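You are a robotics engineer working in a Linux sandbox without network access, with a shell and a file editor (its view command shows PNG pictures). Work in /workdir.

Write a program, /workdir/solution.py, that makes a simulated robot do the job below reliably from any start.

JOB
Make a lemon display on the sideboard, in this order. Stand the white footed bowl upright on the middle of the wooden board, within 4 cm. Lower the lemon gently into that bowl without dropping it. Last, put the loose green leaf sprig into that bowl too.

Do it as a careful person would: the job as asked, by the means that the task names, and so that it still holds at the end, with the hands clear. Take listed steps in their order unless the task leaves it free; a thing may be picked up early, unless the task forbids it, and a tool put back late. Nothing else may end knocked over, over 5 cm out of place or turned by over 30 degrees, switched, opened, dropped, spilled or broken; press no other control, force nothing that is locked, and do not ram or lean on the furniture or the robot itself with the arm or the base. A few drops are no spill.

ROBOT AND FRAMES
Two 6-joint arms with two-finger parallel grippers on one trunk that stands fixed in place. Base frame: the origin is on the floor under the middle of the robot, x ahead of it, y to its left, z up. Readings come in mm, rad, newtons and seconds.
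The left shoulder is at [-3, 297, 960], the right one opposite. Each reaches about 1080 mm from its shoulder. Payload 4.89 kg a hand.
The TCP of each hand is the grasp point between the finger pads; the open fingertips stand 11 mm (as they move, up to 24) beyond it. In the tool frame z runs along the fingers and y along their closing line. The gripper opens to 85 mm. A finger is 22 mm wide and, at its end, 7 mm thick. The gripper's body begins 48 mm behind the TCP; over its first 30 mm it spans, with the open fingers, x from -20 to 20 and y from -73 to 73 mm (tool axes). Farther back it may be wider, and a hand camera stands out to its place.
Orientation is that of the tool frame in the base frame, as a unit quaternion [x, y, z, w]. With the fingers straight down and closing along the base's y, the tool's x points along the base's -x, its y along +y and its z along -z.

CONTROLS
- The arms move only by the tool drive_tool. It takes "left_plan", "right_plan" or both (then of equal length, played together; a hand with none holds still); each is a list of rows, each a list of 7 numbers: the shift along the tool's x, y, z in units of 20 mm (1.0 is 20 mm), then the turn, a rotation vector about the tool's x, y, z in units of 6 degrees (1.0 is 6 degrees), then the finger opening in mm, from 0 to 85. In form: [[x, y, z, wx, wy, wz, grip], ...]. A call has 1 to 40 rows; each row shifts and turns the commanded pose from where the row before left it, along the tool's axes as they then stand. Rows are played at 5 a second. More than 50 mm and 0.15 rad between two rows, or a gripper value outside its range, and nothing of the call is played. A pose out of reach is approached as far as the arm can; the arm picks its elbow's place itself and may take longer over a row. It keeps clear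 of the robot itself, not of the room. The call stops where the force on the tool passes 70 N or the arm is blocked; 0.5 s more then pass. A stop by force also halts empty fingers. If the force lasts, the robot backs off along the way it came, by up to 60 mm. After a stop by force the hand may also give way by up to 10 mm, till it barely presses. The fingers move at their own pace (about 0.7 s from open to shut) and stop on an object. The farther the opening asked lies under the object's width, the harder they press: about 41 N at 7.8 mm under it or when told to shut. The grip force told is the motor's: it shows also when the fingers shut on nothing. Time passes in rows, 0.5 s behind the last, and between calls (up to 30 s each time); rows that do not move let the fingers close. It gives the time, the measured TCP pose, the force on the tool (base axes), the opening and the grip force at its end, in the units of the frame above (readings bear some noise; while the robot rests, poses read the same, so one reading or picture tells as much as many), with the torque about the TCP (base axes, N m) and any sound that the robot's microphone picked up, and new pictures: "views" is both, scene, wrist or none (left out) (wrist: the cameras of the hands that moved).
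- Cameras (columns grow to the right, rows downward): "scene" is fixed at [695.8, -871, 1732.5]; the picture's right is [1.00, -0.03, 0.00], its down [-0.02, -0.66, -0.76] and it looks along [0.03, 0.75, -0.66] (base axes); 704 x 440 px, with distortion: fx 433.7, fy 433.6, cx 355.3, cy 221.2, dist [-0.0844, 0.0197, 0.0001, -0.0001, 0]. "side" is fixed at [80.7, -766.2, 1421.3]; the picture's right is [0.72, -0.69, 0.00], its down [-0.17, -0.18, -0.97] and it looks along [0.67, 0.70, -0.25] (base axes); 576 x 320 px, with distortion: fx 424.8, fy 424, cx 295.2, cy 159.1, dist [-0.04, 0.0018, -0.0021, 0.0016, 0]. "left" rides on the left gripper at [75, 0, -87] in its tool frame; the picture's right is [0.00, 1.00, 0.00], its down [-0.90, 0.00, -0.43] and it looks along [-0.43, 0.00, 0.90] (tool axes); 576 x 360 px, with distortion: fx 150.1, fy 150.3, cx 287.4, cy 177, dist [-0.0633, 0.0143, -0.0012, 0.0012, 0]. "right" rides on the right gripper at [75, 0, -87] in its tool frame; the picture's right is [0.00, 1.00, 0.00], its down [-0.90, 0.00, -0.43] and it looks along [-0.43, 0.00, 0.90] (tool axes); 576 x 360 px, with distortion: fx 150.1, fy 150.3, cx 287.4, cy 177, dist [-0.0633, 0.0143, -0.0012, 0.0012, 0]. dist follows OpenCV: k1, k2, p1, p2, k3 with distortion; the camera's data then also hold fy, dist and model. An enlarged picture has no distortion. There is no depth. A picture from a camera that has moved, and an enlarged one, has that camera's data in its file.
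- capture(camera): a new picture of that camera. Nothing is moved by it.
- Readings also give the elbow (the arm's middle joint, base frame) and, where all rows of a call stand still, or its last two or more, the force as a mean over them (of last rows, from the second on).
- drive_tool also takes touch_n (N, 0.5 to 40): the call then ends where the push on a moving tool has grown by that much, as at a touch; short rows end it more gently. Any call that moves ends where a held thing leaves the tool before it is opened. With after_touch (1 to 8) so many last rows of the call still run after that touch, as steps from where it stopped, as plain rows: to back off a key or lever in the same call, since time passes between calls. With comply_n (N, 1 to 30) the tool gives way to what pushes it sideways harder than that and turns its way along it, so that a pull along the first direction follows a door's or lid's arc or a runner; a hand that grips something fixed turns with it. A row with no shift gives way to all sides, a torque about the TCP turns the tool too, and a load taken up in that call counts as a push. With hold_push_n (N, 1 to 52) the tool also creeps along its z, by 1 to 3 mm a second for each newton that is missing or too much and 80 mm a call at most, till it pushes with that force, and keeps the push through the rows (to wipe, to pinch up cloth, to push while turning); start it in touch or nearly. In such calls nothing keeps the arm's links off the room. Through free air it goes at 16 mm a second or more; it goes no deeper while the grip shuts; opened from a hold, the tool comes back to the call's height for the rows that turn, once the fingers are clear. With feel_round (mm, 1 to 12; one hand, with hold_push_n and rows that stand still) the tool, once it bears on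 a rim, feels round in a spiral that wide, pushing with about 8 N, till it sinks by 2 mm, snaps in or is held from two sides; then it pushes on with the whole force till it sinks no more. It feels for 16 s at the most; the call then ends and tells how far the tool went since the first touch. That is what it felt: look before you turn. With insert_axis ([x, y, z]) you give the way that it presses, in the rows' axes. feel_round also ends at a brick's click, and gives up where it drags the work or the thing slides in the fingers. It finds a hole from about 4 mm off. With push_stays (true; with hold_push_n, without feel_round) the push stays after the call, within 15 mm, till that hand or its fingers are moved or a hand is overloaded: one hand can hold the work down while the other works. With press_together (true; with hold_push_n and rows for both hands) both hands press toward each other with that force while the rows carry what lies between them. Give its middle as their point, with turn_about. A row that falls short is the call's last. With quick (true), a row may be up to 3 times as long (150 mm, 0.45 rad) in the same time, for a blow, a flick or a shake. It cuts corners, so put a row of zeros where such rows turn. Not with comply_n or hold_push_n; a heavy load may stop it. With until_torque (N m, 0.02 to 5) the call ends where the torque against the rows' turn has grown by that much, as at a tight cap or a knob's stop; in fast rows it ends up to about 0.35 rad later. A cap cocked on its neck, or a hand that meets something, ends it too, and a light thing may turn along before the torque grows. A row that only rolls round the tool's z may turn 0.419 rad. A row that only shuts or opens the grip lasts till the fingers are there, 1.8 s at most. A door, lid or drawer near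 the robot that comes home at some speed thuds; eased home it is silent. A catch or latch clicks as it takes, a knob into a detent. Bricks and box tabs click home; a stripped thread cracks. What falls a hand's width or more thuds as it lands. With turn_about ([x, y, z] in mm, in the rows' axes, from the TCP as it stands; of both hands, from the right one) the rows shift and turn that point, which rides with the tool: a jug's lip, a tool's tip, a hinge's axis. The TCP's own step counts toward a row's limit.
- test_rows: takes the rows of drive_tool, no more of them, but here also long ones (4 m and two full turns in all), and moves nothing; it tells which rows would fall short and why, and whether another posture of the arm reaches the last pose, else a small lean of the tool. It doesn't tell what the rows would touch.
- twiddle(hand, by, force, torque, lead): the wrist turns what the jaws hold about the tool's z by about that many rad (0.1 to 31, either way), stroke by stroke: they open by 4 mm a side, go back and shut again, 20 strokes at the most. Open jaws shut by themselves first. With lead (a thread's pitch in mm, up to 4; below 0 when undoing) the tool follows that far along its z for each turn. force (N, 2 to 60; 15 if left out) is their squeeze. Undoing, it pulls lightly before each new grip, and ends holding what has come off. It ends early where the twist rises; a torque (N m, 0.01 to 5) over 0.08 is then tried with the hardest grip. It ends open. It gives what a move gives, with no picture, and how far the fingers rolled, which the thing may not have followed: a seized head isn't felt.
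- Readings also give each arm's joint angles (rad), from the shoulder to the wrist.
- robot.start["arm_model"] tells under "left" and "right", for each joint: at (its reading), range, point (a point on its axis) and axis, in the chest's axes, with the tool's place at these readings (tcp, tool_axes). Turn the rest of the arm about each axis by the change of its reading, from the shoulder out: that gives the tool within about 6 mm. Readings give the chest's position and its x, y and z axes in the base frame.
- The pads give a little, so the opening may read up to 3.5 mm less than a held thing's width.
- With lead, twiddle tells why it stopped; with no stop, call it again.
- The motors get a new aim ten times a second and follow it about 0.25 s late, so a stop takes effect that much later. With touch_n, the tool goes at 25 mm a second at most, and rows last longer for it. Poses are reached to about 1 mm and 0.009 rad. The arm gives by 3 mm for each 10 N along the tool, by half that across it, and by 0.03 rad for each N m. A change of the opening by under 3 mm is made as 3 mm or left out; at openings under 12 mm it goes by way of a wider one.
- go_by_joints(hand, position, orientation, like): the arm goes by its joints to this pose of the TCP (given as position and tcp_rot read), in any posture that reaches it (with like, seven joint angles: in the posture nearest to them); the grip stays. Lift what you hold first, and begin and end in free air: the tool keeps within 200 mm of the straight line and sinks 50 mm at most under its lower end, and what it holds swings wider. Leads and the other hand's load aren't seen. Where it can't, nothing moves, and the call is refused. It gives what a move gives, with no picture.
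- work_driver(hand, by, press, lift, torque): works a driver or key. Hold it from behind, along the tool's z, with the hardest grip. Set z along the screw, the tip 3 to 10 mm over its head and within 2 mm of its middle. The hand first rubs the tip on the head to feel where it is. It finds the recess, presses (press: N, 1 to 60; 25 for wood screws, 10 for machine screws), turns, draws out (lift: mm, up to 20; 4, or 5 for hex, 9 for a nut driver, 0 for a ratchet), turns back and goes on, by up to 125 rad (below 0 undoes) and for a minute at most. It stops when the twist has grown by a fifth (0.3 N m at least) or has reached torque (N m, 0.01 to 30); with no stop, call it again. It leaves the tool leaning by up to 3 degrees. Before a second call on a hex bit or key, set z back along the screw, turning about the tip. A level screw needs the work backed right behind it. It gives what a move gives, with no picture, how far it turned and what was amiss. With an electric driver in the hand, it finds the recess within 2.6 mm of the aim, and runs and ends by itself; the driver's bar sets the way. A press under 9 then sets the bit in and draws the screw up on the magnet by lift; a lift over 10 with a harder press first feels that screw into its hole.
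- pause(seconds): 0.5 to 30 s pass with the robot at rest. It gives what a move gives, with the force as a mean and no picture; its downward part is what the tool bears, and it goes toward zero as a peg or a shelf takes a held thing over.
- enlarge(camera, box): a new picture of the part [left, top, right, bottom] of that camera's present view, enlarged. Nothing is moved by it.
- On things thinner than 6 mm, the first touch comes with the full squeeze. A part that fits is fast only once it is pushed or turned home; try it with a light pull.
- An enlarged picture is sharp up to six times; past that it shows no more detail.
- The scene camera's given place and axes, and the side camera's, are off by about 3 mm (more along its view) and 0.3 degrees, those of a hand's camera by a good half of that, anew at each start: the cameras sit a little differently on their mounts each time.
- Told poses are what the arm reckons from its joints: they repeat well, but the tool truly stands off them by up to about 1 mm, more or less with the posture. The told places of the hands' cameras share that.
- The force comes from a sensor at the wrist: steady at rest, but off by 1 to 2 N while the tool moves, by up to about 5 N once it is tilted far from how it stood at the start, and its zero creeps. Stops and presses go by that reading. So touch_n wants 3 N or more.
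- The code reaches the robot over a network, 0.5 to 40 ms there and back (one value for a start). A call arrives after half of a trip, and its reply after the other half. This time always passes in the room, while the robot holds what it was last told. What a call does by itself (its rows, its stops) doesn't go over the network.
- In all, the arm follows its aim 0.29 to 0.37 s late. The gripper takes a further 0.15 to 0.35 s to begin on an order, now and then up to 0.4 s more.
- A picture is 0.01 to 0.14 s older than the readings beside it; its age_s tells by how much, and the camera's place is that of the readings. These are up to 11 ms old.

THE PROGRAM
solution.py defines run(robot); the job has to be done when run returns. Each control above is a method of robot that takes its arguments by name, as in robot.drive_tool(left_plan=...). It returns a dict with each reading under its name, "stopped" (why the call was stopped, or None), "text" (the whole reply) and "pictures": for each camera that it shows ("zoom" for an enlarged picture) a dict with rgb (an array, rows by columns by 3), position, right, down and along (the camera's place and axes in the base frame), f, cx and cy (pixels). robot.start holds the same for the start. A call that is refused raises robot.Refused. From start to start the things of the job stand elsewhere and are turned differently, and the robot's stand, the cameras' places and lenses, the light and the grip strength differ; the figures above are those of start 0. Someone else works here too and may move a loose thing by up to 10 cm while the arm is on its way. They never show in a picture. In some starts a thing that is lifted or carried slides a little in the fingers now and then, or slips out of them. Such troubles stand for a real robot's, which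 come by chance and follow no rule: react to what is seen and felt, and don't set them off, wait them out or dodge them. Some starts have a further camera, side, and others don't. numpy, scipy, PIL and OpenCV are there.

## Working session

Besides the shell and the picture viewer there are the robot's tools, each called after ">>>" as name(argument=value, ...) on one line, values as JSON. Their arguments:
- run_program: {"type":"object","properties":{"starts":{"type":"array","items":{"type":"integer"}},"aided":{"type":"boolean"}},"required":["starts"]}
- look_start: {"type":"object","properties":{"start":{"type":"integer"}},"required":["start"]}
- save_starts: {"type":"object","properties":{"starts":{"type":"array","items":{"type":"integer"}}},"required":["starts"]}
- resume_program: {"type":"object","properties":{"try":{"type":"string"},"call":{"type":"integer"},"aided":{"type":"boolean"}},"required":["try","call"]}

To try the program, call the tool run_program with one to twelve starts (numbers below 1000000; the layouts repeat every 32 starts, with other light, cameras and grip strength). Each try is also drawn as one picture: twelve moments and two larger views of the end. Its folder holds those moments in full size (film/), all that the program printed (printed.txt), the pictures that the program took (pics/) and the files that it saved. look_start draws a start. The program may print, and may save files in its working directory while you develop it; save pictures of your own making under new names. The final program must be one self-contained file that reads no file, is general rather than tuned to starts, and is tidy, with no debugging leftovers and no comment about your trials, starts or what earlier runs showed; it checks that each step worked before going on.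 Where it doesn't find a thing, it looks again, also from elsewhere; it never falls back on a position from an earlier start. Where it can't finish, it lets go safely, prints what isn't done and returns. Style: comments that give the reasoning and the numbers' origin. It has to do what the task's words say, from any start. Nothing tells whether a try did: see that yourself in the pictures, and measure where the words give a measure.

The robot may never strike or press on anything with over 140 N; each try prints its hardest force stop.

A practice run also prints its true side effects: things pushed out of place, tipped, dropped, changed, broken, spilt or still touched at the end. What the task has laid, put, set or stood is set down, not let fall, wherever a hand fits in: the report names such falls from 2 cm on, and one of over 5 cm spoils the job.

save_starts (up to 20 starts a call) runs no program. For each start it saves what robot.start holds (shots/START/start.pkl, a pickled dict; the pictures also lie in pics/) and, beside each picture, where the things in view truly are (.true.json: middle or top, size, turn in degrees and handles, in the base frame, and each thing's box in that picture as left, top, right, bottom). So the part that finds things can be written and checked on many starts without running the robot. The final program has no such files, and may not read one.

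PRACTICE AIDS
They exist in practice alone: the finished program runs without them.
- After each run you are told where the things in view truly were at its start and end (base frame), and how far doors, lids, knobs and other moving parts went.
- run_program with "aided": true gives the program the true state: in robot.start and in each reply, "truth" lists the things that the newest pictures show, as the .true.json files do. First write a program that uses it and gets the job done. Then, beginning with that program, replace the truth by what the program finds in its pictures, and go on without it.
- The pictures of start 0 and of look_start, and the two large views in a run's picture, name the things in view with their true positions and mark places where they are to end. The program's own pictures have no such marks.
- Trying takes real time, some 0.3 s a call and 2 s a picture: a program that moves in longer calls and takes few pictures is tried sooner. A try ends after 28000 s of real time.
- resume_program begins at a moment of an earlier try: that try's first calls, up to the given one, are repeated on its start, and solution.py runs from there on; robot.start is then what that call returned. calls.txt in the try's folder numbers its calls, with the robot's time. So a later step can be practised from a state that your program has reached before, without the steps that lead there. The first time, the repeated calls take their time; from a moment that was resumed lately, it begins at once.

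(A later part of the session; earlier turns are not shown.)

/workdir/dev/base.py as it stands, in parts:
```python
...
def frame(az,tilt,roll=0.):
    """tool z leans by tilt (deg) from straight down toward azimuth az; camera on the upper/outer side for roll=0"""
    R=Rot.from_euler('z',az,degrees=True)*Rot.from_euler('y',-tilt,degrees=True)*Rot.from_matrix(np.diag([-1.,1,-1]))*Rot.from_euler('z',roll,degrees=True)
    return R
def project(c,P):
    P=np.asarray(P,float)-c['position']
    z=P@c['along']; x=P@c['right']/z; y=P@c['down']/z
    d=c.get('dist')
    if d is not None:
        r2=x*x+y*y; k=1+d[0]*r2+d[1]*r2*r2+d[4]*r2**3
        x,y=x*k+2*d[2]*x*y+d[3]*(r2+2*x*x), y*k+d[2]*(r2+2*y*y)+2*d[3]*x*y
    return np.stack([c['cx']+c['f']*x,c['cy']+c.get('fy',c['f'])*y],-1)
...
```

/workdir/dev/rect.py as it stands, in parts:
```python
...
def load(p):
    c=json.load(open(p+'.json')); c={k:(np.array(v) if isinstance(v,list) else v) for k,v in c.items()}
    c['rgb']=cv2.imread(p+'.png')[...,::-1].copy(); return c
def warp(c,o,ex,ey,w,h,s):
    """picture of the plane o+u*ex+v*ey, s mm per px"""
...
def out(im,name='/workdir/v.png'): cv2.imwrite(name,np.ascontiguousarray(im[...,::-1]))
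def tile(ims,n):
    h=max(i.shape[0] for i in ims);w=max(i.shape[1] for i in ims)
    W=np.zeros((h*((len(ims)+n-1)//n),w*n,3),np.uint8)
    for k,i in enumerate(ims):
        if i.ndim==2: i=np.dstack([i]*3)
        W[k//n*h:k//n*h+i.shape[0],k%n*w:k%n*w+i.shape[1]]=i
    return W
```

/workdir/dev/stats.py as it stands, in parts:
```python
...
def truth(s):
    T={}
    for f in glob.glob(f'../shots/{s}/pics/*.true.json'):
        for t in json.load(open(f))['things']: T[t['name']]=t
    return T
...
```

View /workdir/v.png

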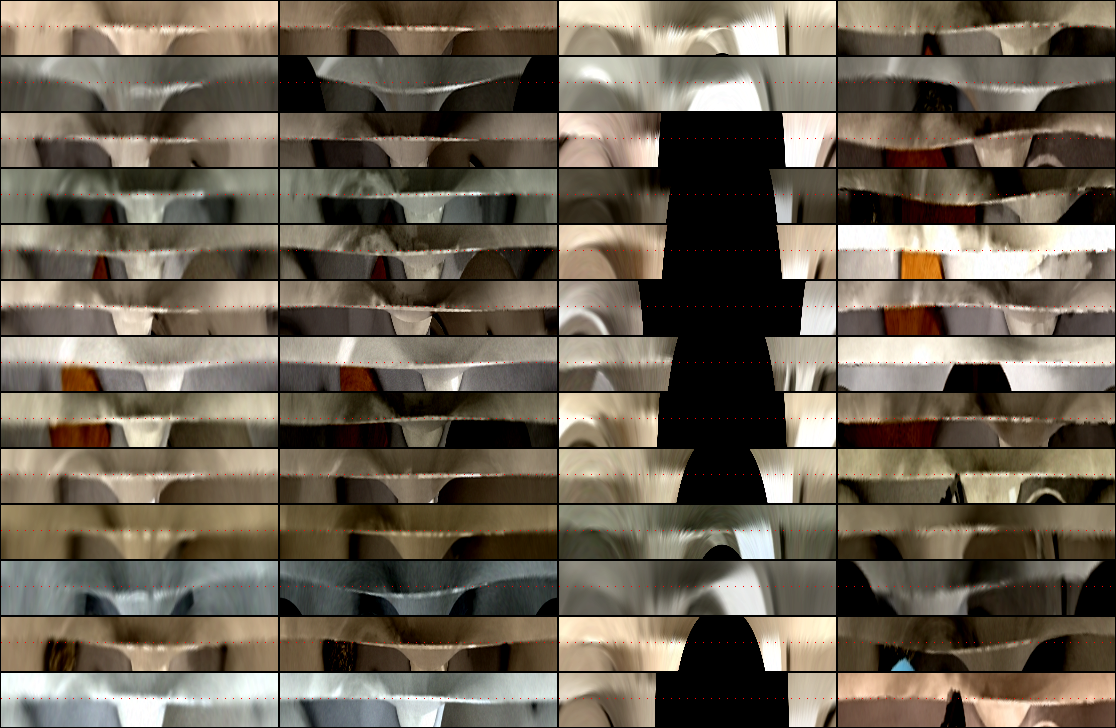

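```bash
mkdir -p /workdir/parts && cd /workdir/parts && cat > p1_base.py <<'E'
"""Lemon display: the bowl onto the board, then the lemon and the leaf sprig into the bowl.

Lengths are in mm and angles in rad, in the base frame. Things are found by fitting their shapes
to the hand cameras' pictures. Grasps, set-down poses and routes are drawn at random and kept only
where a model of the arm clears a model of the room. The job is a loop that looks at the
sideboard and does the first step that is not done, so a thing that was moved or lost is simply
found and fetched again.
"""
import itertools
from dataclasses import dataclass

import cv2
import numpy as np
from scipy.spatial.transform import Rotation

DEG = np.pi / 180
UP = np.array([0.0, 0.0, 1.0])
HANDS = ("left", "right")

# Sizes of the furniture and of the things, measured by triangulation with the hand cameras.
# No place is assumed: distances across the sideboard count from its front edge, which is seen.
TOP_Z = 914.0
TOP_THICKNESS = 40.0
TOP_DEPTH = 550.0
SHELF_SETBACK = 250.0
SHELF_Z = (1368.0, 1415.0)
BRACKET = ((360.0, 1368.0), (540.0, 1160.0))    # ends of a shelf bracket's strut: setback, z
CORD_SETBACK = 495.0                            # the toaster's cord lies along the wall
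TOASTER = np.array([155.0, 260.0, 190.0])
TIMER_RADIUS, TIMER_HEIGHT = 32.0, 60.0
JAR_RADIUS, JAR_HEIGHT = 50.0, 180.0
BOARD = np.array([331.0, 225.0, 22.0])
BOARD_Z = TOP_Z + BOARD[2]

# Half section of the bowl (radius, height over its foot): up the outside and down the inside.
BOWL_SECTION = np.array([(-50, 0), (91, 0), (91, 12), (56, 38), (52, 70), (80, 87), (102, 110),
                         (120, 181), (114, 181), (97, 122), (88, 109), (81, 103), (74, 98),
                         (66, 93.5), (-50, 93.5)])
FOOT_RADIUS = 91.0
RIM_RADIUS, RIM_HEIGHT = 117.0, 180.5           # middle of the rim's top face
FLOOR_HEIGHT = 93.5
WALL_LEAN = 14 * DEG
BOWL_WEIGHT = 13.0                              # N

# The lemon is an ellipsoid with a small nipple at either end.
LEMON_RADIUS, LEMON_HALF_LENGTH, LEMON_NIPPLE = 29.7, 36.0, 4.0

# The sprig's four leaves and its stalk from above; x runs along the stalk toward the end leaf.
SPRIG_OUTLINES = [np.array(outline, float) for outline in (
    [(-3, 0), (9, 11), (17, 18), (24, 20), (39, 20), (53, 15), (67, 6), (46, -10), (27, -14),
     (9, -9)],
    [(-13, 1), (-17, 12), (-15, 28), (-4, 43), (21, 53), (21, 37), (12, 12), (0, 3)],
    [(-25, 1), (-29, -13), (-26, -29), (-12, -43), (14, -54), (14, -40), (11, -27), (2, -9),
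     (-13, -1)],
    [(-42, 1), (-53, 6), (-64, 16), (-68, 31), (-63, 51), (-47, 42), (-39, 27), (-38, 12)],
    [(-56, -1), (-56, 3), (-3, 2), (-3, -2)])]
SPRIG_HALF_HEIGHT = 9.0


# ---------------------------------------------------------------------------------- geometry

def norm(vectors):
    return np.linalg.norm(vectors, axis=-1)


def unit(vectors):
    return vectors / np.maximum(norm(vectors), 1e-9)[..., None]


def vec(*parts):
    """Numbers or arrays of them, joined along a new last axis."""
    return np.stack(np.broadcast_arrays(*parts), axis=-1).astype(float)


def grid(*ranges):
    """Every combination of the given values, one in each row."""
    return vec(*np.meshgrid(*ranges, indexing="ij")).reshape(-1, len(ranges))


def heading(yaw, pitch=0.0):
    return vec(np.cos(yaw) * np.cos(pitch), np.sin(yaw) * np.cos(pitch), np.sin(pitch))


def bearing(vectors):
    return np.arctan2(vectors[..., 1], vectors[..., 0])


def wrap(angle):
    return (angle + np.pi) % (2 * np.pi) - np.pi


def turned(points, yaw):
    """Points turned about the vertical."""
    x, y, z = np.moveaxis(points, -1, 0)
    return vec(x * np.cos(yaw) - y * np.sin(yaw), x * np.sin(yaw) + y * np.cos(yaw), z)


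def circle(radius, count, height=0.0):
    return radius * heading(np.arange(count) * 2 * np.pi / count) + height * UP


def rectangle(size):
    return np.array([(-1, -1), (1, -1), (1, 1), (-1, 1)]) * size[:2] / 2


def outline_distance(points, outline):
    """Distance of plane points from a polygon, negative inside it."""
    distance = np.full(points.shape[:-1], np.inf)
    inside = np.zeros(points.shape[:-1], bool)
    for start, end in zip(outline, np.roll(outline, -1, axis=0)):
        edge, offset = end - start, points - start
        share = np.clip(offset @ edge / (edge @ edge), 0, 1)
        distance = np.minimum(distance, norm(offset - share[..., None] * edge))
        if edge[1]:
            level = offset[..., 1] / edge[1]
            beside = (start[1] > points[..., 1]) != (end[1] > points[..., 1])
            inside ^= beside & (offset[..., 0] < level * edge[0])
    return np.where(inside, -distance, distance)


def rotation_matrices(rotation_vectors):
    flat = Rotation.from_rotvec(rotation_vectors.reshape(-1, 3)).as_matrix()
    return flat.reshape(rotation_vectors.shape + (3,))


def placed(points, origins, axes):
    """Points of a body (k, 3) for many places (..., 3) and attitudes (..., 3, 3) of it."""
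    return origins[..., None, :] + points @ np.swapaxes(axes, -1, -2)


@dataclass
class Thing:
    """A thing's place (the bowl's: under its foot) and axes, and how well the pictures agree."""
    place: np.ndarray
    axes: np.ndarray
    mark: float = 1.0

    def own(self, points):
        return (points - self.place) @ self.axes

    def base(self, points):
        return self.place + points @ self.axes.T

    @property
    def tilt(self):
        return np.arccos(min(self.axes[2, 2], 1.0))

E
cat > p2_vision.py <<'E'

# ------------------------------------------------------------------------------------ seeing

class View:
    """A picture with its camera's data, sorted into the colours that tell the things apart."""

    def __init__(self, picture, on_hand, cast=None):
        self.eye = np.asarray(picture["position"], float)
        self.axes = np.array([picture["right"], picture["down"], picture["along"]], float)
        self.focal = np.array([picture["f"], picture.get("fy", picture["f"])])
        self.middle = np.array([picture["cx"], picture["cy"]])
        self.dist = picture.get("dist", np.zeros(5))
        rgb = cv2.GaussianBlur(picture["rgb"].astype(np.float32) + 1, (0, 0), 0.6)
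        self.size = np.array(rgb.shape[1::-1])

        # Top and walls are grey and fill much of a wide picture: they give the camera's colour
        # cast and its exposure. An enlarged picture takes the cast of its wide one.
        self.cast = np.ones(3, np.float32) if cast is None else cast
        for spread in (0.35, 0.2):
            even = rgb / self.cast
            high, low = even.max(axis=2), even.min(axis=2)
            grey = rgb[(high > 70) & (rgb.max(axis=2) < 250) & (high - low < spread * high)]
            if cast is None and len(grey):
                self.cast = np.median(grey / grey.mean(axis=1, keepdims=True), axis=0)
        level = np.percentile(grey.mean(axis=1), 60) if len(grey) else 200
        hsv = cv2.cvtColor(rgb / self.cast / np.float32(level), cv2.COLOR_RGB2HSV)
        hue, saturation, value = cv2.split(hsv)

        # The black fingers fill the part of a hand's picture below its axis and tell nothing.
        dark = (value < 0.45) & (saturation < 0.3) | (value < 0.15)
        fingers = dark.astype(np.uint8) * on_hand
        fingers[:max(0, int(self.middle[1] + 0.05 * self.focal[1]))] = 0
        fingers = cv2.morphologyEx(fingers, cv2.MORPH_CLOSE, np.ones((9, 9), np.uint8))
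        self.free = 1 - cv2.dilate(fingers, np.ones((3, 3), np.uint8)).astype(np.float32)

        # Hues in degrees, each range a little wider than the thing's own in sun and shade.
        yellow = (hue > 39) & (hue < 62) & (saturation > 0.55) & (value > 0.35)
        colours = {
            "wood": (hue > 21) & (hue < 43) & (saturation > 0.24) & (value > 0.5) & ~yellow,
            "yellow": yellow,
            "green": (hue >= 58) & (hue < 150) & (saturation > 0.2) & (value > 0.12) & ~yellow,
            "red": (np.abs(hue - 180) > 166) & (saturation > 0.55) & (value > 0.35),
            "dark": dark,
            "pale": (value > 0.6) & (saturation < 0.22),
        }
        self.layers = {name: cv2.GaussianBlur(mask.astype(np.float32), (0, 0), 0.7) * 2 - 1
                       for name, mask in colours.items()}
        self.layers["light"] = np.log(rgb.mean(axis=2))

    def pixels(self, points):
        """Where points fall in the picture (OpenCV's lens model); far outside if unseen."""
        x, y, depth = np.moveaxis((points - self.eye) @ self.axes.T, -1, 0)
        ahead = np.hypot(x, y) < 2.3 * depth    # the lens model holds out to the corners only
        depth = np.where(ahead, depth, 1e9)
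        x, y = x / depth, y / depth
        k1, k2, p1, p2, k3 = self.dist
        r2 = x * x + y * y
        gain = 1 + r2 * (k1 + r2 * (k2 + r2 * k3))
        bent = vec(x * gain + 2 * p1 * x * y + p2 * (r2 + 2 * x * x),
                   y * gain + 2 * p2 * x * y + p1 * (r2 + 2 * y * y))
        return np.where(ahead[..., None], self.middle + self.focal * bent, -1e4)

    def read(self, layer, points):
        """A layer's values at points of the room, and 1 where they are in sight, else 0."""
        where = self.pixels(points).astype(np.float32).reshape(-1, points.shape[-2], 2)
        return [cv2.remap(image, where, None, cv2.INTER_LINEAR).reshape(points.shape[:-1])
                for image in (self.layers[layer], self.free)]

    def weight(self, points):
        """Pixels per mm at these points: sharper views count for more."""
        return self.focal[0] / norm(points - self.eye)

    def blank(self, points):
        """Leaves out the part of the picture that a body with these corners hides."""
        where = self.pixels(points)
        where = where[where[:, 0] > -1e4]
        if len(where):
            cv2.fillConvexPoly(self.free, cv2.convexHull(where.astype(np.int32)), 0)


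def vote(views, layer, points):
    """For each point: 1 where the views show the colour, -1 where not, 0 where none sees it."""
    total, weights = 0.0, 1e-3
    for view in views:
        values, seen = view.read(layer, points)
        weight = seen * view.weight(points) ** 2
        total, weights = total + weight * values, weights + weight
    return total / weights


def best_fit(score, guesses, step, keep=3):
    """The best guesses, polished by a pattern search down to a sixteenth of the steps."""
    if not len(guesses):
        return None, -1.0
    marks = np.concatenate([score(part) for part in np.array_split(guesses,
                                                                   1 + len(guesses) // 1000)])
    moves = np.array(list(itertools.product(*[(0, -s, s) if s else (0,) for s in step])))
    best, best_mark = None, -np.inf
    for guess in guesses[np.argsort(-marks)[:keep]]:
        scale = 1.0
        for _ in range(40):
            marks = score(guess + scale * moves)
            choice = np.argmax(marks)
            guess = guess + scale * moves[choice]
            scale /= 1 if choice else 2
            if scale < 1 / 16:
                break
        if marks[choice] > best_mark:
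            best, best_mark = guess, marks[choice]
    return best, best_mark


def stencil(outlines, band, count):
    """Points just inside and just outside a flat shape, denser toward its edge."""
    random = np.random.default_rng(0)
    reach = max(np.abs(outline).max() for outline in outlines) + band
    points = random.uniform(-reach, reach, (40000, 2))
    distance = np.min([outline_distance(points, outline) for outline in outlines], axis=0)
    points = vec(*points.T, 0)
    sides = []
    for side in (-1, 1):
        chance = ((side * distance > 0) & (side * distance < band)) / (np.abs(distance) + band / 4)
        sides.append(random.choice(points, count, replace=False, p=chance / chance.sum()))
    return np.array(sides)


BOARD_STENCIL = stencil([rectangle(BOARD)], 40, 200)
TOASTER_STENCIL = stencil([rectangle(TOASTER)], 30, 120)
SPRIG_STENCIL = stencil(SPRIG_OUTLINES, 14, 160)
JAR_STENCIL = stencil([circle(JAR_RADIUS, 24)[:, :2]], 20, 50)
TIMER_STENCIL = stencil([circle(TIMER_RADIUS - 3, 24)[:, :2]], 15, 50)


def spots(area, spacing, z):
    """A grid of points at one height over an area given as (x from, x to, y from, y to)."""
    return grid(np.arange(*area[:2], spacing), np.arange(*area[2:], spacing), [z])


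def around(place, reach):
    return place[0] - reach, place[0] + reach, place[1] - reach, place[1] + reach


def find_flat(colour, shape, area, z, spacing, yaws):
    """Fits a level shape to colour(points), from all spots of the area that might have it."""
    def score(fits):
        votes = colour(fits[:, None, None, :3] + turned(shape, fits[:, 3, None, None]))
        return (votes[:, 0].mean(axis=1) - votes[:, 1].mean(axis=1)) / 2

    seeds = spots(area, spacing, z)
    seeds = seeds[colour(seeds[:, None] + circle(spacing, 5)).max(axis=1) >= 0]
    guesses = np.array([(*seed, yaw) for seed in seeds for yaw in yaws])
    turn = (yaws[1] - yaws[0]) / 2 if len(yaws) > 1 else 0
    fit, mark = best_fit(score, guesses, (spacing / 2, spacing / 2, 0, turn))
    return None if fit is None else Thing(fit[:3], rotation_matrices(fit[3] * UP), mark)


def surest(things, least):
    """The thing that fits best, if it fits well enough."""
    things = [thing for thing in things if thing is not None and thing.mark >= least]
    return max(things, key=lambda thing: thing.mark, default=None)


def find_front(views):
    """x of the sideboard's front edge, where the pale slab ends over the darker floor."""
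    xs = np.arange(450.0, 760.0, 2.0)
    lines = grid(xs, np.arange(-450.0, 550.0, 10.0), [TOP_Z - TOP_THICKNESS])
    pale = vote(views, "pale", lines.reshape(len(xs), -1, 3)).mean(axis=1)
    step = np.convolve(pale, np.repeat([1, -1], 8), "valid") / 16
    return xs[np.argmax(step) + 8] if step.max() > 0.25 else None


def find_toaster(views, area):
    """Its footprint is where the pictures are dark from the top up to the toaster's height."""
    def colour(points):
        return np.min([vote(views, "dark", points + rise * UP) for rise in (25, 95, 165)], axis=0)

    return surest([find_flat(colour, TOASTER_STENCIL, area, TOP_Z, 25,
                             np.arange(0, 180, 15) * DEG)], 0.45)


def find_lid(views, layer, shape, height, area):
    """The jar and the timer are known by their round coloured tops."""
    lid = find_flat(lambda points: vote(views, layer, points), shape, area, TOP_Z + height, 12, [0])
    return surest([lid], 0.6)


def find_board(views, area):
    """Fitted at half its thickness, where the side faces widen its outline evenly."""
    return surest([find_flat(lambda points: vote(views, "wood", points), BOARD_STENCIL, area,
                             TOP_Z + BOARD[2] / 2, 30, np.arange(0, 180, 15) * DEG)], 0.45)


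def find_sprig(views, area, support_z):
    """The sprig lying flat, either side up."""
    fits = []
    for side in (1, -1):
        flip = np.array([1, side, side])
        fit = find_flat(lambda points: vote(views, "green", points), SPRIG_STENCIL * flip, area,
                        support_z + SPRIG_HALF_HEIGHT, 12, np.arange(0, 360, 15) * DEG)
        fits.append(fit and Thing(fit.place, fit.axes * flip, fit.mark))
    return surest(fits, 0.45)


def find_lemon(views, area, z, z_step=0.0):
    """Fits the ellipsoid's outline in every view; the thing's x axis is the lemon's long one."""
    directions = circle(1.0, 24)
    offsets = np.array([-7.0, -3.0, -1.0, 1.0, 3.0, 7.0])[:, None, None]

    def score(fits):
        centre, axis = fits[:, None, :3], heading(fits[:, None, 3], fits[:, None, 4])
        total, weights = 0.0, 1e-3
        for view in views:
            sight = unit(centre - view.eye)
            across = unit(np.cross(sight, view.axes[1]))
            normal = directions[:, :1] * across + directions[:, 1:2] * np.cross(sight, across)
            # The ellipsoid's point that lies farthest along each of these normals.
            along = np.sum(normal * axis, axis=-1, keepdims=True)
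            extra = LEMON_HALF_LENGTH ** 2 - LEMON_RADIUS ** 2
            edge = (LEMON_RADIUS ** 2 * normal + extra * along * axis) / np.sqrt(
                LEMON_RADIUS ** 2 + extra * along ** 2)
            values, seen = view.read("yellow", (centre + edge)[:, None] + offsets * normal[:, None])
            seen = seen.min(axis=1, keepdims=True)
            weight = view.weight(centre[:, 0])
            total = total - weight * np.mean(values * seen * np.sign(offsets[..., 0]), axis=(1, 2))
            weights = weights + weight * np.where(seen.any(axis=(1, 2)),
                                                  np.maximum(seen.mean(axis=(1, 2)), 0.5), 0)
        return total / weights

    seeds = spots(area, 8, z)
    seeds = seeds[vote(views, "yellow", seeds[:, None] + circle(10, 4)).mean(axis=1) > 0]
    guesses = np.array([(*seed, yaw, pitch) for seed in seeds
                        for yaw in np.arange(4) * 45 * DEG for pitch in (-0.3, 0.3)])
    fit, mark = best_fit(score, guesses, (4, 4, z_step, 0.4, 0.3))
    if fit is None:
        return None
    axes = Rotation.from_euler("ZY", [fit[3], -fit[4]]).as_matrix()
    return surest([Thing(fit[:3], axes, mark)], 0.35)


def tilted(tilts):
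    """Axes whose z leans toward the given level vectors by their lengths."""
    return rotation_matrices(vec(-tilts[..., 1], tilts[..., 0], 0))


def fit_rim(views, guesses, step):
    """The white bowl hardly differs from the top in colour, but its rim is a thin bright ring.

    A guess is the rim's middle and its tilt toward x and y. A point of the ring counts in full
    where it is 7 % brighter than its surroundings, so that no strong edge outvotes the rest.
    """
    rings = np.concatenate([circle(RIM_RADIUS + offset, 60) for offset in (-6.5, 0, 6.5)])

    def score(fits):
        points = placed(rings, fits[:, :3], tilted(fits[:, 3:]))
        total, weights = 0.0, 1e-3
        for view in views:
            light, seen = (a.reshape(-1, 3, 60) for a in view.read("light", points))
            seen = seen.min(axis=1)
            inner, outer = (np.clip((light[:, 1] - light[:, side]) / 0.07, -1, 1) for side in (0, 2))
            weight = view.weight(fits[:, :3]) * np.abs(unit(view.eye - fits[:, :3])[:, 2])
            total = total + weight * np.mean(seen * (inner + outer) / 2, axis=1)
            weights = weights + weight * np.maximum(seen.mean(axis=1), 0.6 * seen.any(axis=1))
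        return total / weights

    fit, mark = best_fit(score, guesses, step)
    if fit is None:
        return None
    axes = tilted(fit[3:])
    return Thing(fit[:3] - RIM_HEIGHT * axes[:, 2], axes, mark)


def find_bowl(views, area, support_z):
    """The bowl standing upright at this height."""
    seeds = spots(area, 6, support_z + RIM_HEIGHT)
    seeds = seeds[vote(views, "pale", seeds[:, None] + circle(90, 8)).mean(axis=1) > -0.3]
    return surest([fit_rim(views, np.pad(seeds, ((0, 0), (0, 2))), (3, 3, 0, 0, 0))], 0.0)

E
cat > ../dev/tv.py <<'E'
import sys,time,pickle,glob
src=''.join(open('/workdir/parts/'+f).read() for f in('p1_base.py','p2_vision.py'))
t=time.time();exec(src);print('import',round(time.time()-t,2))
from stats import truth
np.set_printoptions(precision=0,suppress=True,linewidth=200)
def e(t,p): return 'None' if t is None else '%3.0f %3.0f m%.2f'%(*(t.place[:2]-p[:2]),t.mark)
def ya(t,y,per): return '' if t is None else 'y%3.0f'%((np.degrees(bearing(t.axes[:,0]))-y+per/2)%per-per/2)
if __name__=='__main__':
  for f in sorted(glob.glob('../runs/*/survey.pkl')):
    s=f.split('start')[1].split('/')[0]; T=truth(s); P=pickle.load(open(f,'rb'))['pics']
    ts=[time.time()]
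    V=[View(P[h],True) for h in HANDS]; V+=[View(P[h+'_z'],True,v.cast) for h,v in zip(HANDS,V)]
    fr=find_front(V); area=(fr-40,fr+550,-750,900);ts.append(time.time())
    to=find_toaster(V,area);ts.append(time.time()); ja=find_lid(V,'wood',JAR_STENCIL,JAR_HEIGHT,area); ti=find_lid(V,'red',TIMER_STENCIL,TIMER_HEIGHT,area);ts.append(time.time())
    bo=find_board(V,area);ts.append(time.time()); le=find_lemon(V,area,943);ts.append(time.time()); sp=find_sprig(V,area,914);ts.append(time.time()); bw=find_bowl(V,area,914);ts.append(time.time())
    o=np.array([fr,to.place[1]])
    print(s,fr,'T',e(to,o),ya(to,0,180),'J',e(ja,o),'t',e(ti,o),'|O',e(bo,T['chopping board']['top']),ya(bo,T['chopping board']['yaw'],180),'L',e(le,T['lemon']['centre']),ya(le,T['lemon']['yaw'],180),'S',e(sp,T['leaf sprig']['centre']),ya(sp,T['leaf sprig']['yaw'],360),sp and sp.axes[2,2],'B',e(bw,T['footed bowl']['centre']))
  print(np.diff(ts)*10)
E
cd ../dev && python3 tv.py
```

```text
import 0.42
0 652.0 T 323   0 m0.47 y  1 J None t None |O -16  15 m0.57 y -0 L   0  -0 m0.65 y-87 S   1  -0 m0.69 y  1 0.9999999999999999 B  -5   0 m0.64Traceback (most recent call last):
  File "/workdir/dev/tv.py", line 16, in <module>
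    o=np.array([fr,to.place[1]])
                   ^^^^^^^^
AttributeError: 'NoneType' object has no attribute 'place'
```

```bash
cd /workdir/dev && cat > /tmp/l.py <<'E'
import sys; sys.path.insert(0,'/workdir/dev')
from tv import *
from rect import out,tile
def show(v,rgb):
    im=np.zeros_like(rgb)
    for k,c in dict(pale=(190,190,190),dark=(60,60,120),wood=(170,100,30),yellow=(255,255,0),green=(0,200,0),red=(255,0,0)).items(): im[v.layers[k]>0]=c
    im[v.free<.5]=(90,0,90); return im
ims=[]
for f in sorted(glob.glob('../runs/*/survey.pkl'))[:3]:
    P=pickle.load(open(f,'rb'))['pics']
    V=[View(P[h],True) for h in HANDS]; V+=[View(P[h+'_z'],True,v.cast) for h,v in zip(HANDS,V)]
    print(V[0].cast,View(P['left_z'],True).cast)
    ims+=[show(V[0],P['left']['rgb'])[:240],show(V[2],P['left_z']['rgb'])[:]]
out(tile(ims,2))
E
python3 /tmp/l.py
```

```text
import 0.4
[1. 1. 1.] [1. 1. 1.]
[1. 1. 1.] [1. 1. 1.]
[1. 1. 1.] [1. 1. 1.]
```

View /workdir/v.png

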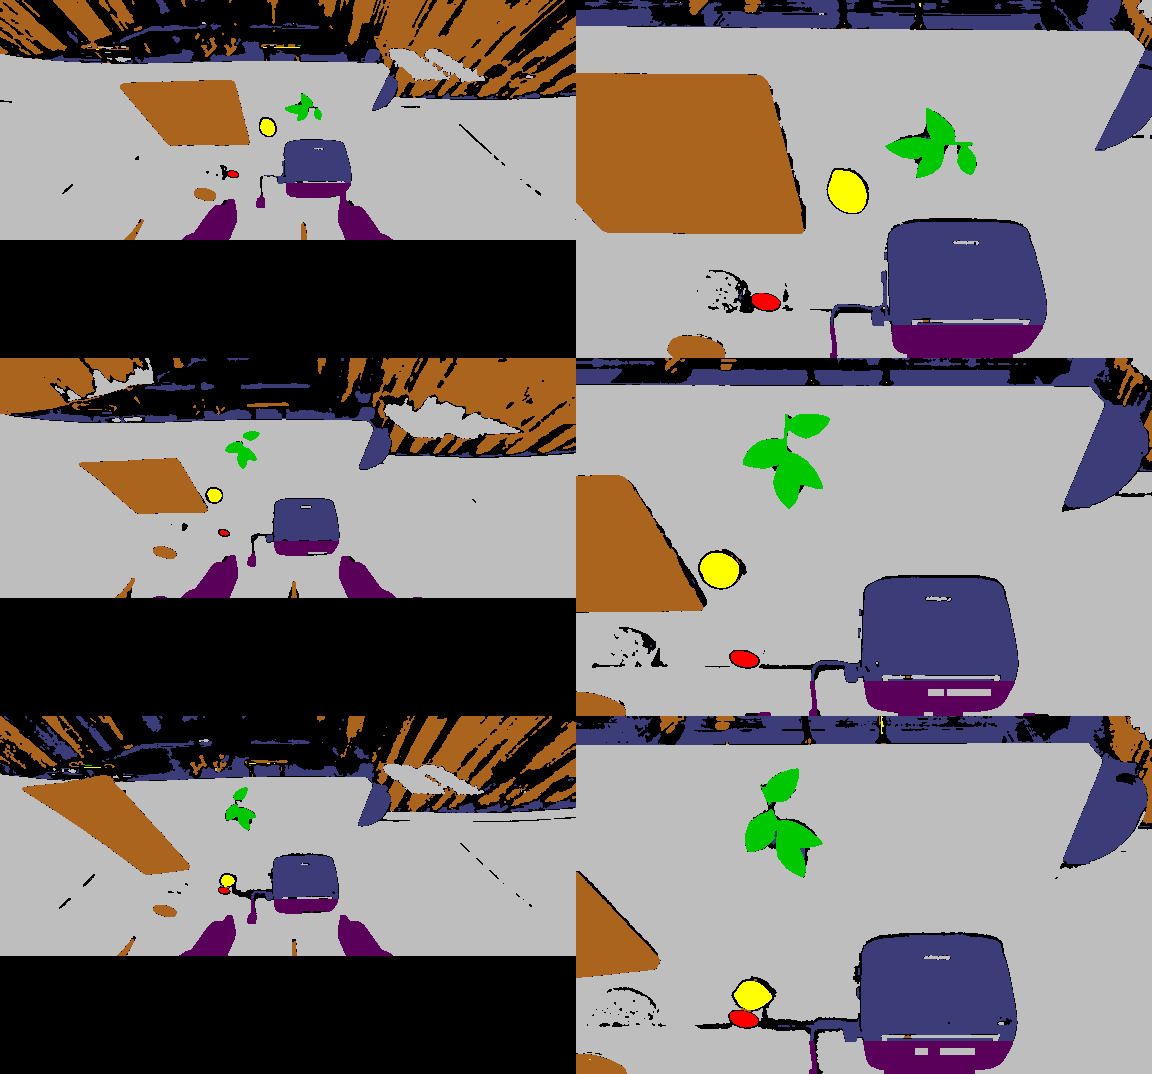

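```bash
cd /workdir/parts && python3 - <<'E'
s=open('p2_vision.py').read()
a=s.index("        # The black fingers fill"); b=s.index("        # Hues in degrees")
s=s[:a]+s[b:]
s=s.replace("def __init__(self, picture, on_hand, cast=None):","def __init__(self, picture, cast=None):")
s=s.replace("        self.size = np.array(rgb.shape[1::-1])\n","        self.free = np.ones(rgb.shape[:2], np.float32)\n")
s=s.replace('"dark": dark,','"dark": (value < 0.45) & (saturation < 0.3) | (value < 0.15),')
open('p2_vision.py','w').write(s)
E
cat > p3_model.py <<'E'

# ------------------------------------------------------------------------------------ the arm
#
# A pose is six numbers: the TCP, the level vector toward which the fingers lean (its length is
# the angle from straight down) and the yaw. At yaw 0 the fingers close along y and the camera
# is on the robot's side. Poses are blended linearly, so the hand never tips over on the way.

FULL_OPENING = 85.0
SHOULDER = np.array([60.0, 420.0, 960.0])       # left one; this and the links from arm_model
UPPER_ARM, FOREARM = 425.0, 392.0
WRIST_SIDESTEP, WRIST_LINK, WRIST_TO_TCP = 133.3, 99.7, 242.0
REACH = 795.0                                   # shoulder to wrist; 817 with the elbow straight
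ROLL_RANGE = 2.85                               # the last joint stops at 3.05


def side_of(hand):
    return 1.0 if hand == "left" else -1.0


def tool_axes(poses):
    return tilted(-poses[..., 3:5]) @ rotation_matrices(poses[..., 5:6] * UP) * [-1, 1, -1]


def pose_of(positions, axes):
    fingers = axes[..., 2]
    lean = unit(fingers[..., :2]) * np.arccos(np.clip(-fingers[..., 2:], -1, 1))
    closing = (tilted(lean) @ axes)[..., 1]
    return np.concatenate([positions, lean, wrap(bearing(closing) - np.pi / 2)[..., None]], axis=-1)


def fingertip(opening):
    """How far the tips stand beyond the TCP: 11 mm open, 24 shut, as they swing on 57 mm links."""
    return np.sqrt(57 ** 2 - (opening / 2 - 4.5) ** 2) - 32.5


def finger_balls(opening, side):
    """One finger as balls (x, y, z, radius) in the tool frame: tip, pad, knuckle and links."""
    tip, half = fingertip(opening), opening / 2
    balls = [(x, half + out, tip - back, radius) for x, out, back, radius in (
        (-7, 3.5, 4, 4.5), (7, 3.5, 4, 4.5), (-5, 7, 14, 7.5), (5, 7, 14, 7.5), (-5, 7, 28, 7.5),
        (5, 7, 28, 7.5), (0, 16, 47, 17))]
    balls += [(0, 34 + half / 2, tip / 2 - 64, 20), (0, 40 + half / 4, -84, 23)]
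    return np.array(balls) * [1, side, 1, 1]


# Palm, camera with its bracket, the box opposite it, the gripper's body and the last wrist joint.
BODY_BALLS = np.array([(0, -16, -68, 23), (0, 16, -68, 23), (81, 0, -99, 25), (52, 0, -118, 20),
                       (-38, 0, -98, 25), (0, 0, -120, 41), (0, 0, -160, 42), (0, 0, -200, 44),
                       (0, 0, -242, 46), (0, 0, -280, 48)], float)


def hand_balls(*openings):
    return np.concatenate([BODY_BALLS] + [finger_balls(opening, side) for opening in openings
                                          for side in (1, -1)])


def ball_corners(balls):
    """Points whose hull encloses these balls."""
    directions = unit(grid(*[(-1, 0, 1)] * 3))
    return (balls[:, None, :3] + 1.15 * balls[:, None, 3:] * directions).reshape(-1, 3)

E
cat > /tmp/l.py <<'E'
import sys; sys.path.insert(0,'/workdir/dev')
from tv import *
for f in sorted(glob.glob('../runs/*/survey.pkl'))[:13:2]:
    V,T=views(f); fr=find_front(V); area=(fr-40,fr+550,-750,900)
    o=[]
    for layer,sh,h in(('wood',JAR_STENCIL,180),('red',TIMER_STENCIL,60)):
        def score(fits):
            v=vote(V,layer,fits[:,None,None,:3]+sh*fits[:,3,None,None,None]); return (v[:,0].mean(1)-v[:,1].mean(1))/2
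        g=grid(np.arange(fr+380,fr+530,10),np.arange(-300,300,10),[914+h-20,914+h,914+h+20],[1.])
        fit,m=best_fit(score,g,(5,5,5,.05)); o+=[fit[0]-fr,fit[1],fit[2]-914,fit[3]*100,m*100]
    def score(fits):
        v=vote(V,'wood',fits[:,None,None,:3]+turned(BOARD_STENCIL*vec(fits[:,4],fits[:,5],1)[:,None,None],fits[:,3,None,None])); return (v[:,0].mean(1)-v[:,1].mean(1))/2
    b=T['chopping board']; g=np.array([[*b['top'][:2],925,b['yaw']*DEG,1,1]])
    fit,m=best_fit(score,g,(5,5,0,.03,.03,.03)); 
    print(fr,np.array(o),fit[:2]-b['top'][:2],fit[4:]*BOARD[:2],round(m,2),round(score(g)[0],2))
E
cd ../dev; python3 - <<'E'
s=open('tv.py').read()
s=s.replace("'p2_vision.py'))","'p2_vision.py','p3_model.py'))")
s=s.replace("if __name__","""def views(f):
    s=f.split('start')[1].split('/')[0]; T=truth(s); D=pickle.load(open(f,'rb')); P=D['pics']; V=[]
    for h in HANDS:
        w=View(P[h]); z=View(P[h+'_z'],w.cast); tool=Thing(np.array(D['read'][h+'_position']),Rotation.from_quat(D['read'][h+'_tcp_rot']).as_matrix())
        for v in(w,z):
            for sd in(1,-1): v.blank(tool.base(ball_corners(finger_balls(85,sd))))
        V+=[w,z]
    return V,T
if __name__""")
s=s.replace("V=[View(P[h],True) for h in HANDS]; V+=[View(P[h+'_z'],True,v.cast) for h,v in zip(HANDS,V)]","V,T=views(f)")
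open('tv.py','w').write(s)
E
python3 /tmp/l.py
```

```text
import 0.37
652.0 [439.  41. 171. 109.  55. 444. 149.  53. 102.  69.] [0. 0.] [362. 258.] 0.91 0.39
650.0 [ 447. -160.  162.  100.   59.  447.   98.   51.  101.   69.] [1. 1.] [369. 255.] 0.9 0.37
600.0 [382. -13. 174. 110.  58. 445. 145.  54.  98.  67.] [-2. -2.] [360. 253.] 0.87 0.43
600.0 [449.  92. 172. 114.  59. 450. 203.  52. 100.  71.] [ 3. -1.] [369. 256.] 0.81 0.38
606.0 [428. -89. 176. 122.  59. 446. 149.  52. 101.  69.] [4. 1.] [369. 254.] 0.86 0.37
648.0 [448. -29. 158.  98.  57. 448. 205.  50.  97.  67.] [-3.  7.] [371. 258.] 0.91 0.37
602.0 [445. -64. 170. 106.  56. 453. 143.  51. 100.  67.] [ 5. -6.] [368. 255.] 0.86 0.42
```

```bash
cd /workdir/dev && cat > /tmp/l.py <<'E'
import sys; sys.path.insert(0,'/workdir/dev')
import rect as R, pickle, numpy as np, cv2
from stats import truth
ims=[]
for f,k in (('../runs/008_start14/survey.pkl','right'),('../runs/008_start16/survey.pkl','left')):
    s=f.split('start')[1].split('/')[0]; b=truth(s)['chopping board']; a=np.radians(b['yaw']); ex=np.array([np.cos(a),np.sin(a),0]); ey=np.array([-ex[1],ex[0],0])
    c=pickle.load(open(f,'rb'))['pics'][k]
    im=R.warp(c,np.array(b['top'])-220*ex-160*ey,ex,ey,440,320,1)
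    cv2.rectangle(im,(220-165,160-112),(220+165,160+112),(0,0,255)); cv2.rectangle(im,(220-180,160-122),(220+180,160+122),(255,0,0))
    ims.append(im)
R.out(R.tile(ims,2))
E
python3 /tmp/l.py
```

```text
(no output)
```

View /workdir/v.png

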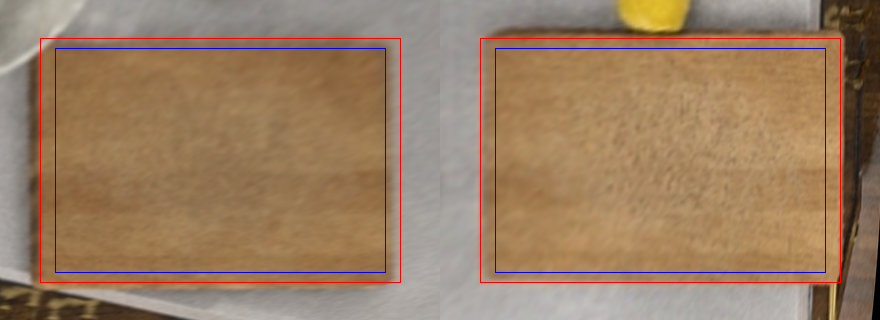

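```bash
cd /workdir/parts && python3 - <<'E'
s=open('p1_base.py').read()
s=s.replace("BOARD = np.array([331.0, 225.0, 22.0])","BOARD = np.array([360.0, 245.0, 22.0])")
s=s.replace("TIMER_RADIUS, TIMER_HEIGHT = 32.0, 60.0","TIMER_RADIUS, TIMER_HEIGHT = 32.0, 58.0").replace("JAR_RADIUS, JAR_HEIGHT = 50.0, 180.0","JAR_RADIUS, JAR_HEIGHT = 53.0, 178.0")
open('p1_base.py','w').write(s)
s=open('p2_vision.py').read()
s=s.replace("stencil([rectangle(BOARD)], 40, 200)","stencil([rectangle(BOARD + 8)], 40, 200)")
s=s.replace("stencil([circle(JAR_RADIUS, 24)[:, :2]], 20, 50)","stencil([circle(JAR_RADIUS + 3, 24)[:, :2]], 40, 50)")
s=s.replace("[:, :2]], 15, 50)","[:, :2]], 25, 50)")
s=s.replace("TOP_Z + height, 12, [0])\n    return surest([lid], 0.6)","TOP_Z + height - 6, 12,\n                    [0])\n    return surest([lid], 0.35)")
open('p2_vision.py','w').write(s)
E
cd ../dev; python3 tv.py
```

```text
import 0.39
0 652.0 T 358   0 m0.47 y  0 J 442 -499 m0.67 t 445 -398 m0.74 |O  -1  -0 m0.84 y  0 L   0  -0 m0.65 y-87 S   1  -0 m0.69 y  1 0.9999999999999999 B  -5   0 m0.64Traceback (most recent call last):
  File "/workdir/dev/tv.py", line 24, in <module>
    o=np.array([fr,to.place[1]])
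                   ^^^^^^^^
AttributeError: 'NoneType' object has no attribute 'place'
```

```bash
cd /workdir/dev && cat > /tmp/l.py <<'E'
import sys; sys.path.insert(0,'/workdir/dev')
from tv import *
from rect import out,tile
ims=[]
for f in sorted(glob.glob('../runs/*/survey.pkl'))[:4]:
    V,T=views(f); fr=find_front(V)
    P=grid(np.arange(fr+200,fr+500,2.),np.arange(300,760,2.),[914.]).reshape(150,230,3)
    for r in(25,95,165): ims.append(((vote(V,'dark',P+r*UP)+1)*127).astype(np.uint8))
    ims.append(np.min(ims[-3:],0))
out(tile(ims,4))
E
python3 /tmp/l.py
```

```text
import 0.42
```

View /workdir/v.png

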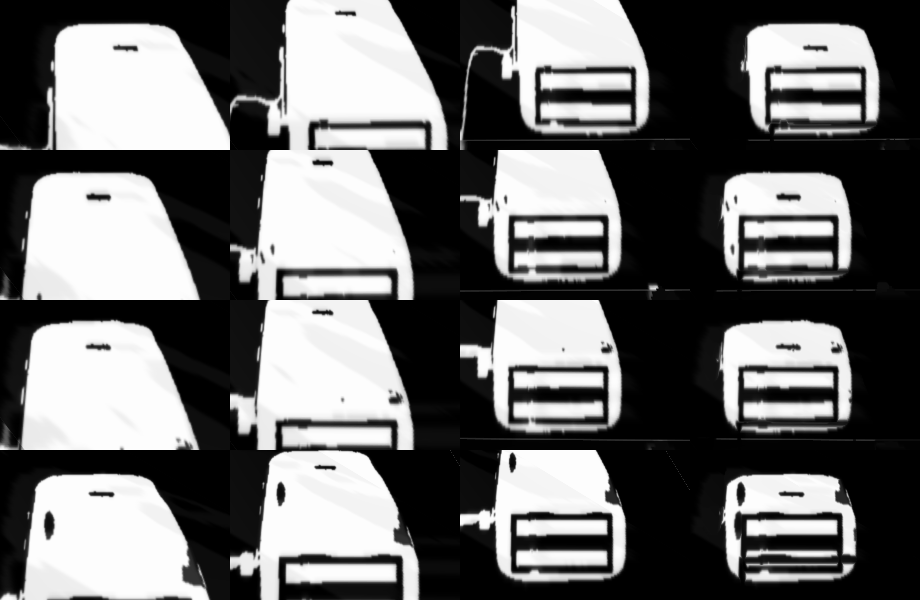

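```bash
cd /workdir/parts && python3 - <<'E'
s=open('p2_vision.py').read()
s=s.replace('''        colours = {''','''        dark = (value < 0.45) & (saturation < 0.3) | (value < 0.15)
        gap = np.ones([2 * int(self.focal[0] / 60) + 1] * 2, np.uint8)  # the toaster's slot frames
        colours = {''')
s=s.replace('"dark": (value < 0.45) & (saturation < 0.3) | (value < 0.15),','"dark": cv2.morphologyEx(dark.astype(np.uint8), cv2.MORPH_CLOSE, gap),')
s=s.replace("for rise in (25, 95, 165)]","for rise in (5, 95, 185)]")
open('p2_vision.py','w').write(s)
E
cd ../dev; python3 tv.py
```

```text
import 0.41
0 652.0 T 345   0 m0.57 y -0 J 442 -484 m0.67 t 445 -382 m0.74 |O  -1  -0 m0.84 y  0 L   0  -0 m0.65 y-87 S   1  -0 m0.69 y  1 0.9999999999999999 B  -5   0 m0.64
1 650.0 T 342   0 m0.53 y  0 J 431 -639 m0.67 t 444 -378 m0.74 |O  -5   3 m0.85 y  0 L  -6   2 m0.61 y-21 S  -2  -1 m0.70 y  2 1.0 B -10   1 m0.45
11 650.0 T 342   0 m0.52 y  1 J 437 -634 m0.68 t 446 -378 m0.75 |O   2   0 m0.86 y  1 L  -2  -3 m0.66 y 37 S  -2  -2 m0.71 y  2 0.9999999999999999 B  -4   0 m0.66
12 554.0 T 341   0 m0.58 y  2 J 405 -544 m0.76 t 447 -384 m0.72 |O   2   3 m0.89 y  0 L   2   4 m0.68 y-71 S   1   4 m0.76 y  2 1.0 B  -3   1 m0.56
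14 600.0 T 344   0 m0.58 y -0 J 384 -538 m0.74 t 448 -381 m0.70 |O  -1   2 m0.78 y  0 L  -0  -4 m0.67 y 62 S  -1  -3 m0.75 y  2 1.0 B  -4   1 m0.46
15 602.0 T 344   0 m0.61 y -0 J 446 -578 m0.69 t 448 -379 m0.74 |O   3   1 m0.89 y  0 L   0   0 m0.66 y-50 S   2  -1 m0.77 y  1 1.0000000000000002 B  -4  -1 m0.71
16 600.0 T 344   0 m0.64 y -0 J 452 -492 m0.73 t 450 -384 m0.77 |O   3  -1 m0.83 y  2 L   0   1 m0.68 y 84 S   0   3 m0.76 y -1 1.0 B  -6  -1 m0.68
2 652.0 T 345   0 m0.58 y  0 J 448 -603 m0.67 t 454 -382 m0.59 |O   2  -2 m0.61 y  3 L  -0  -4 m0.56 y 70 S   2  -2 m0.68 y  2 1.0 B  -2   2 m0.74
4 606.0 T 344   0 m0.63 y -2 J 444 -627 m0.71 t 445 -382 m0.73 |O   3   2 m0.85 y  2 L   2  -2 m0.59 y 53 S   5  -1 m0.69 y  0 1.0 B  -4   0 m0.71
5 600.0 T 345   0 m0.65 y -0 J 407 -542 m0.72 t 447 -382 m0.77 |O   0   0 m0.86 y  1 L  -4   1 m0.62 y-56 S   0  -2 m0.75 y  0 1.0 B  -6   0 m0.64
6 648.0 T 342   0 m0.59 y -1 J 428 -599 m0.62 t 445 -371 m0.71 |O  -3   6 m0.86 y  1 L  -8   7 m0.57 y-86 S  -0   3 m0.65 y  2 1.0 B -11   4 m0.50
7 552.0 T 346   0 m0.65 y  0 J 483 -544 m0.71 t 446 -385 m0.72 |O   2  -0 m0.73 y  2 L  -3   0 m0.61 y-37 S   0  -0 m0.70 y  3 1.0 B  -7  -2 m0.64
9 602.0 T 348   0 m0.62 y  0 J 446 -600 m0.72 t 451 -388 m0.72 |O   5  -3 m0.86 y  0 L   0  -2 m0.70 y-54 S   4  -4 m0.69 y  0 0.9999999999999999 B  -2  -3 m0.59
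[ 3.  4.  1.  5.  2.  5. 11.]
```

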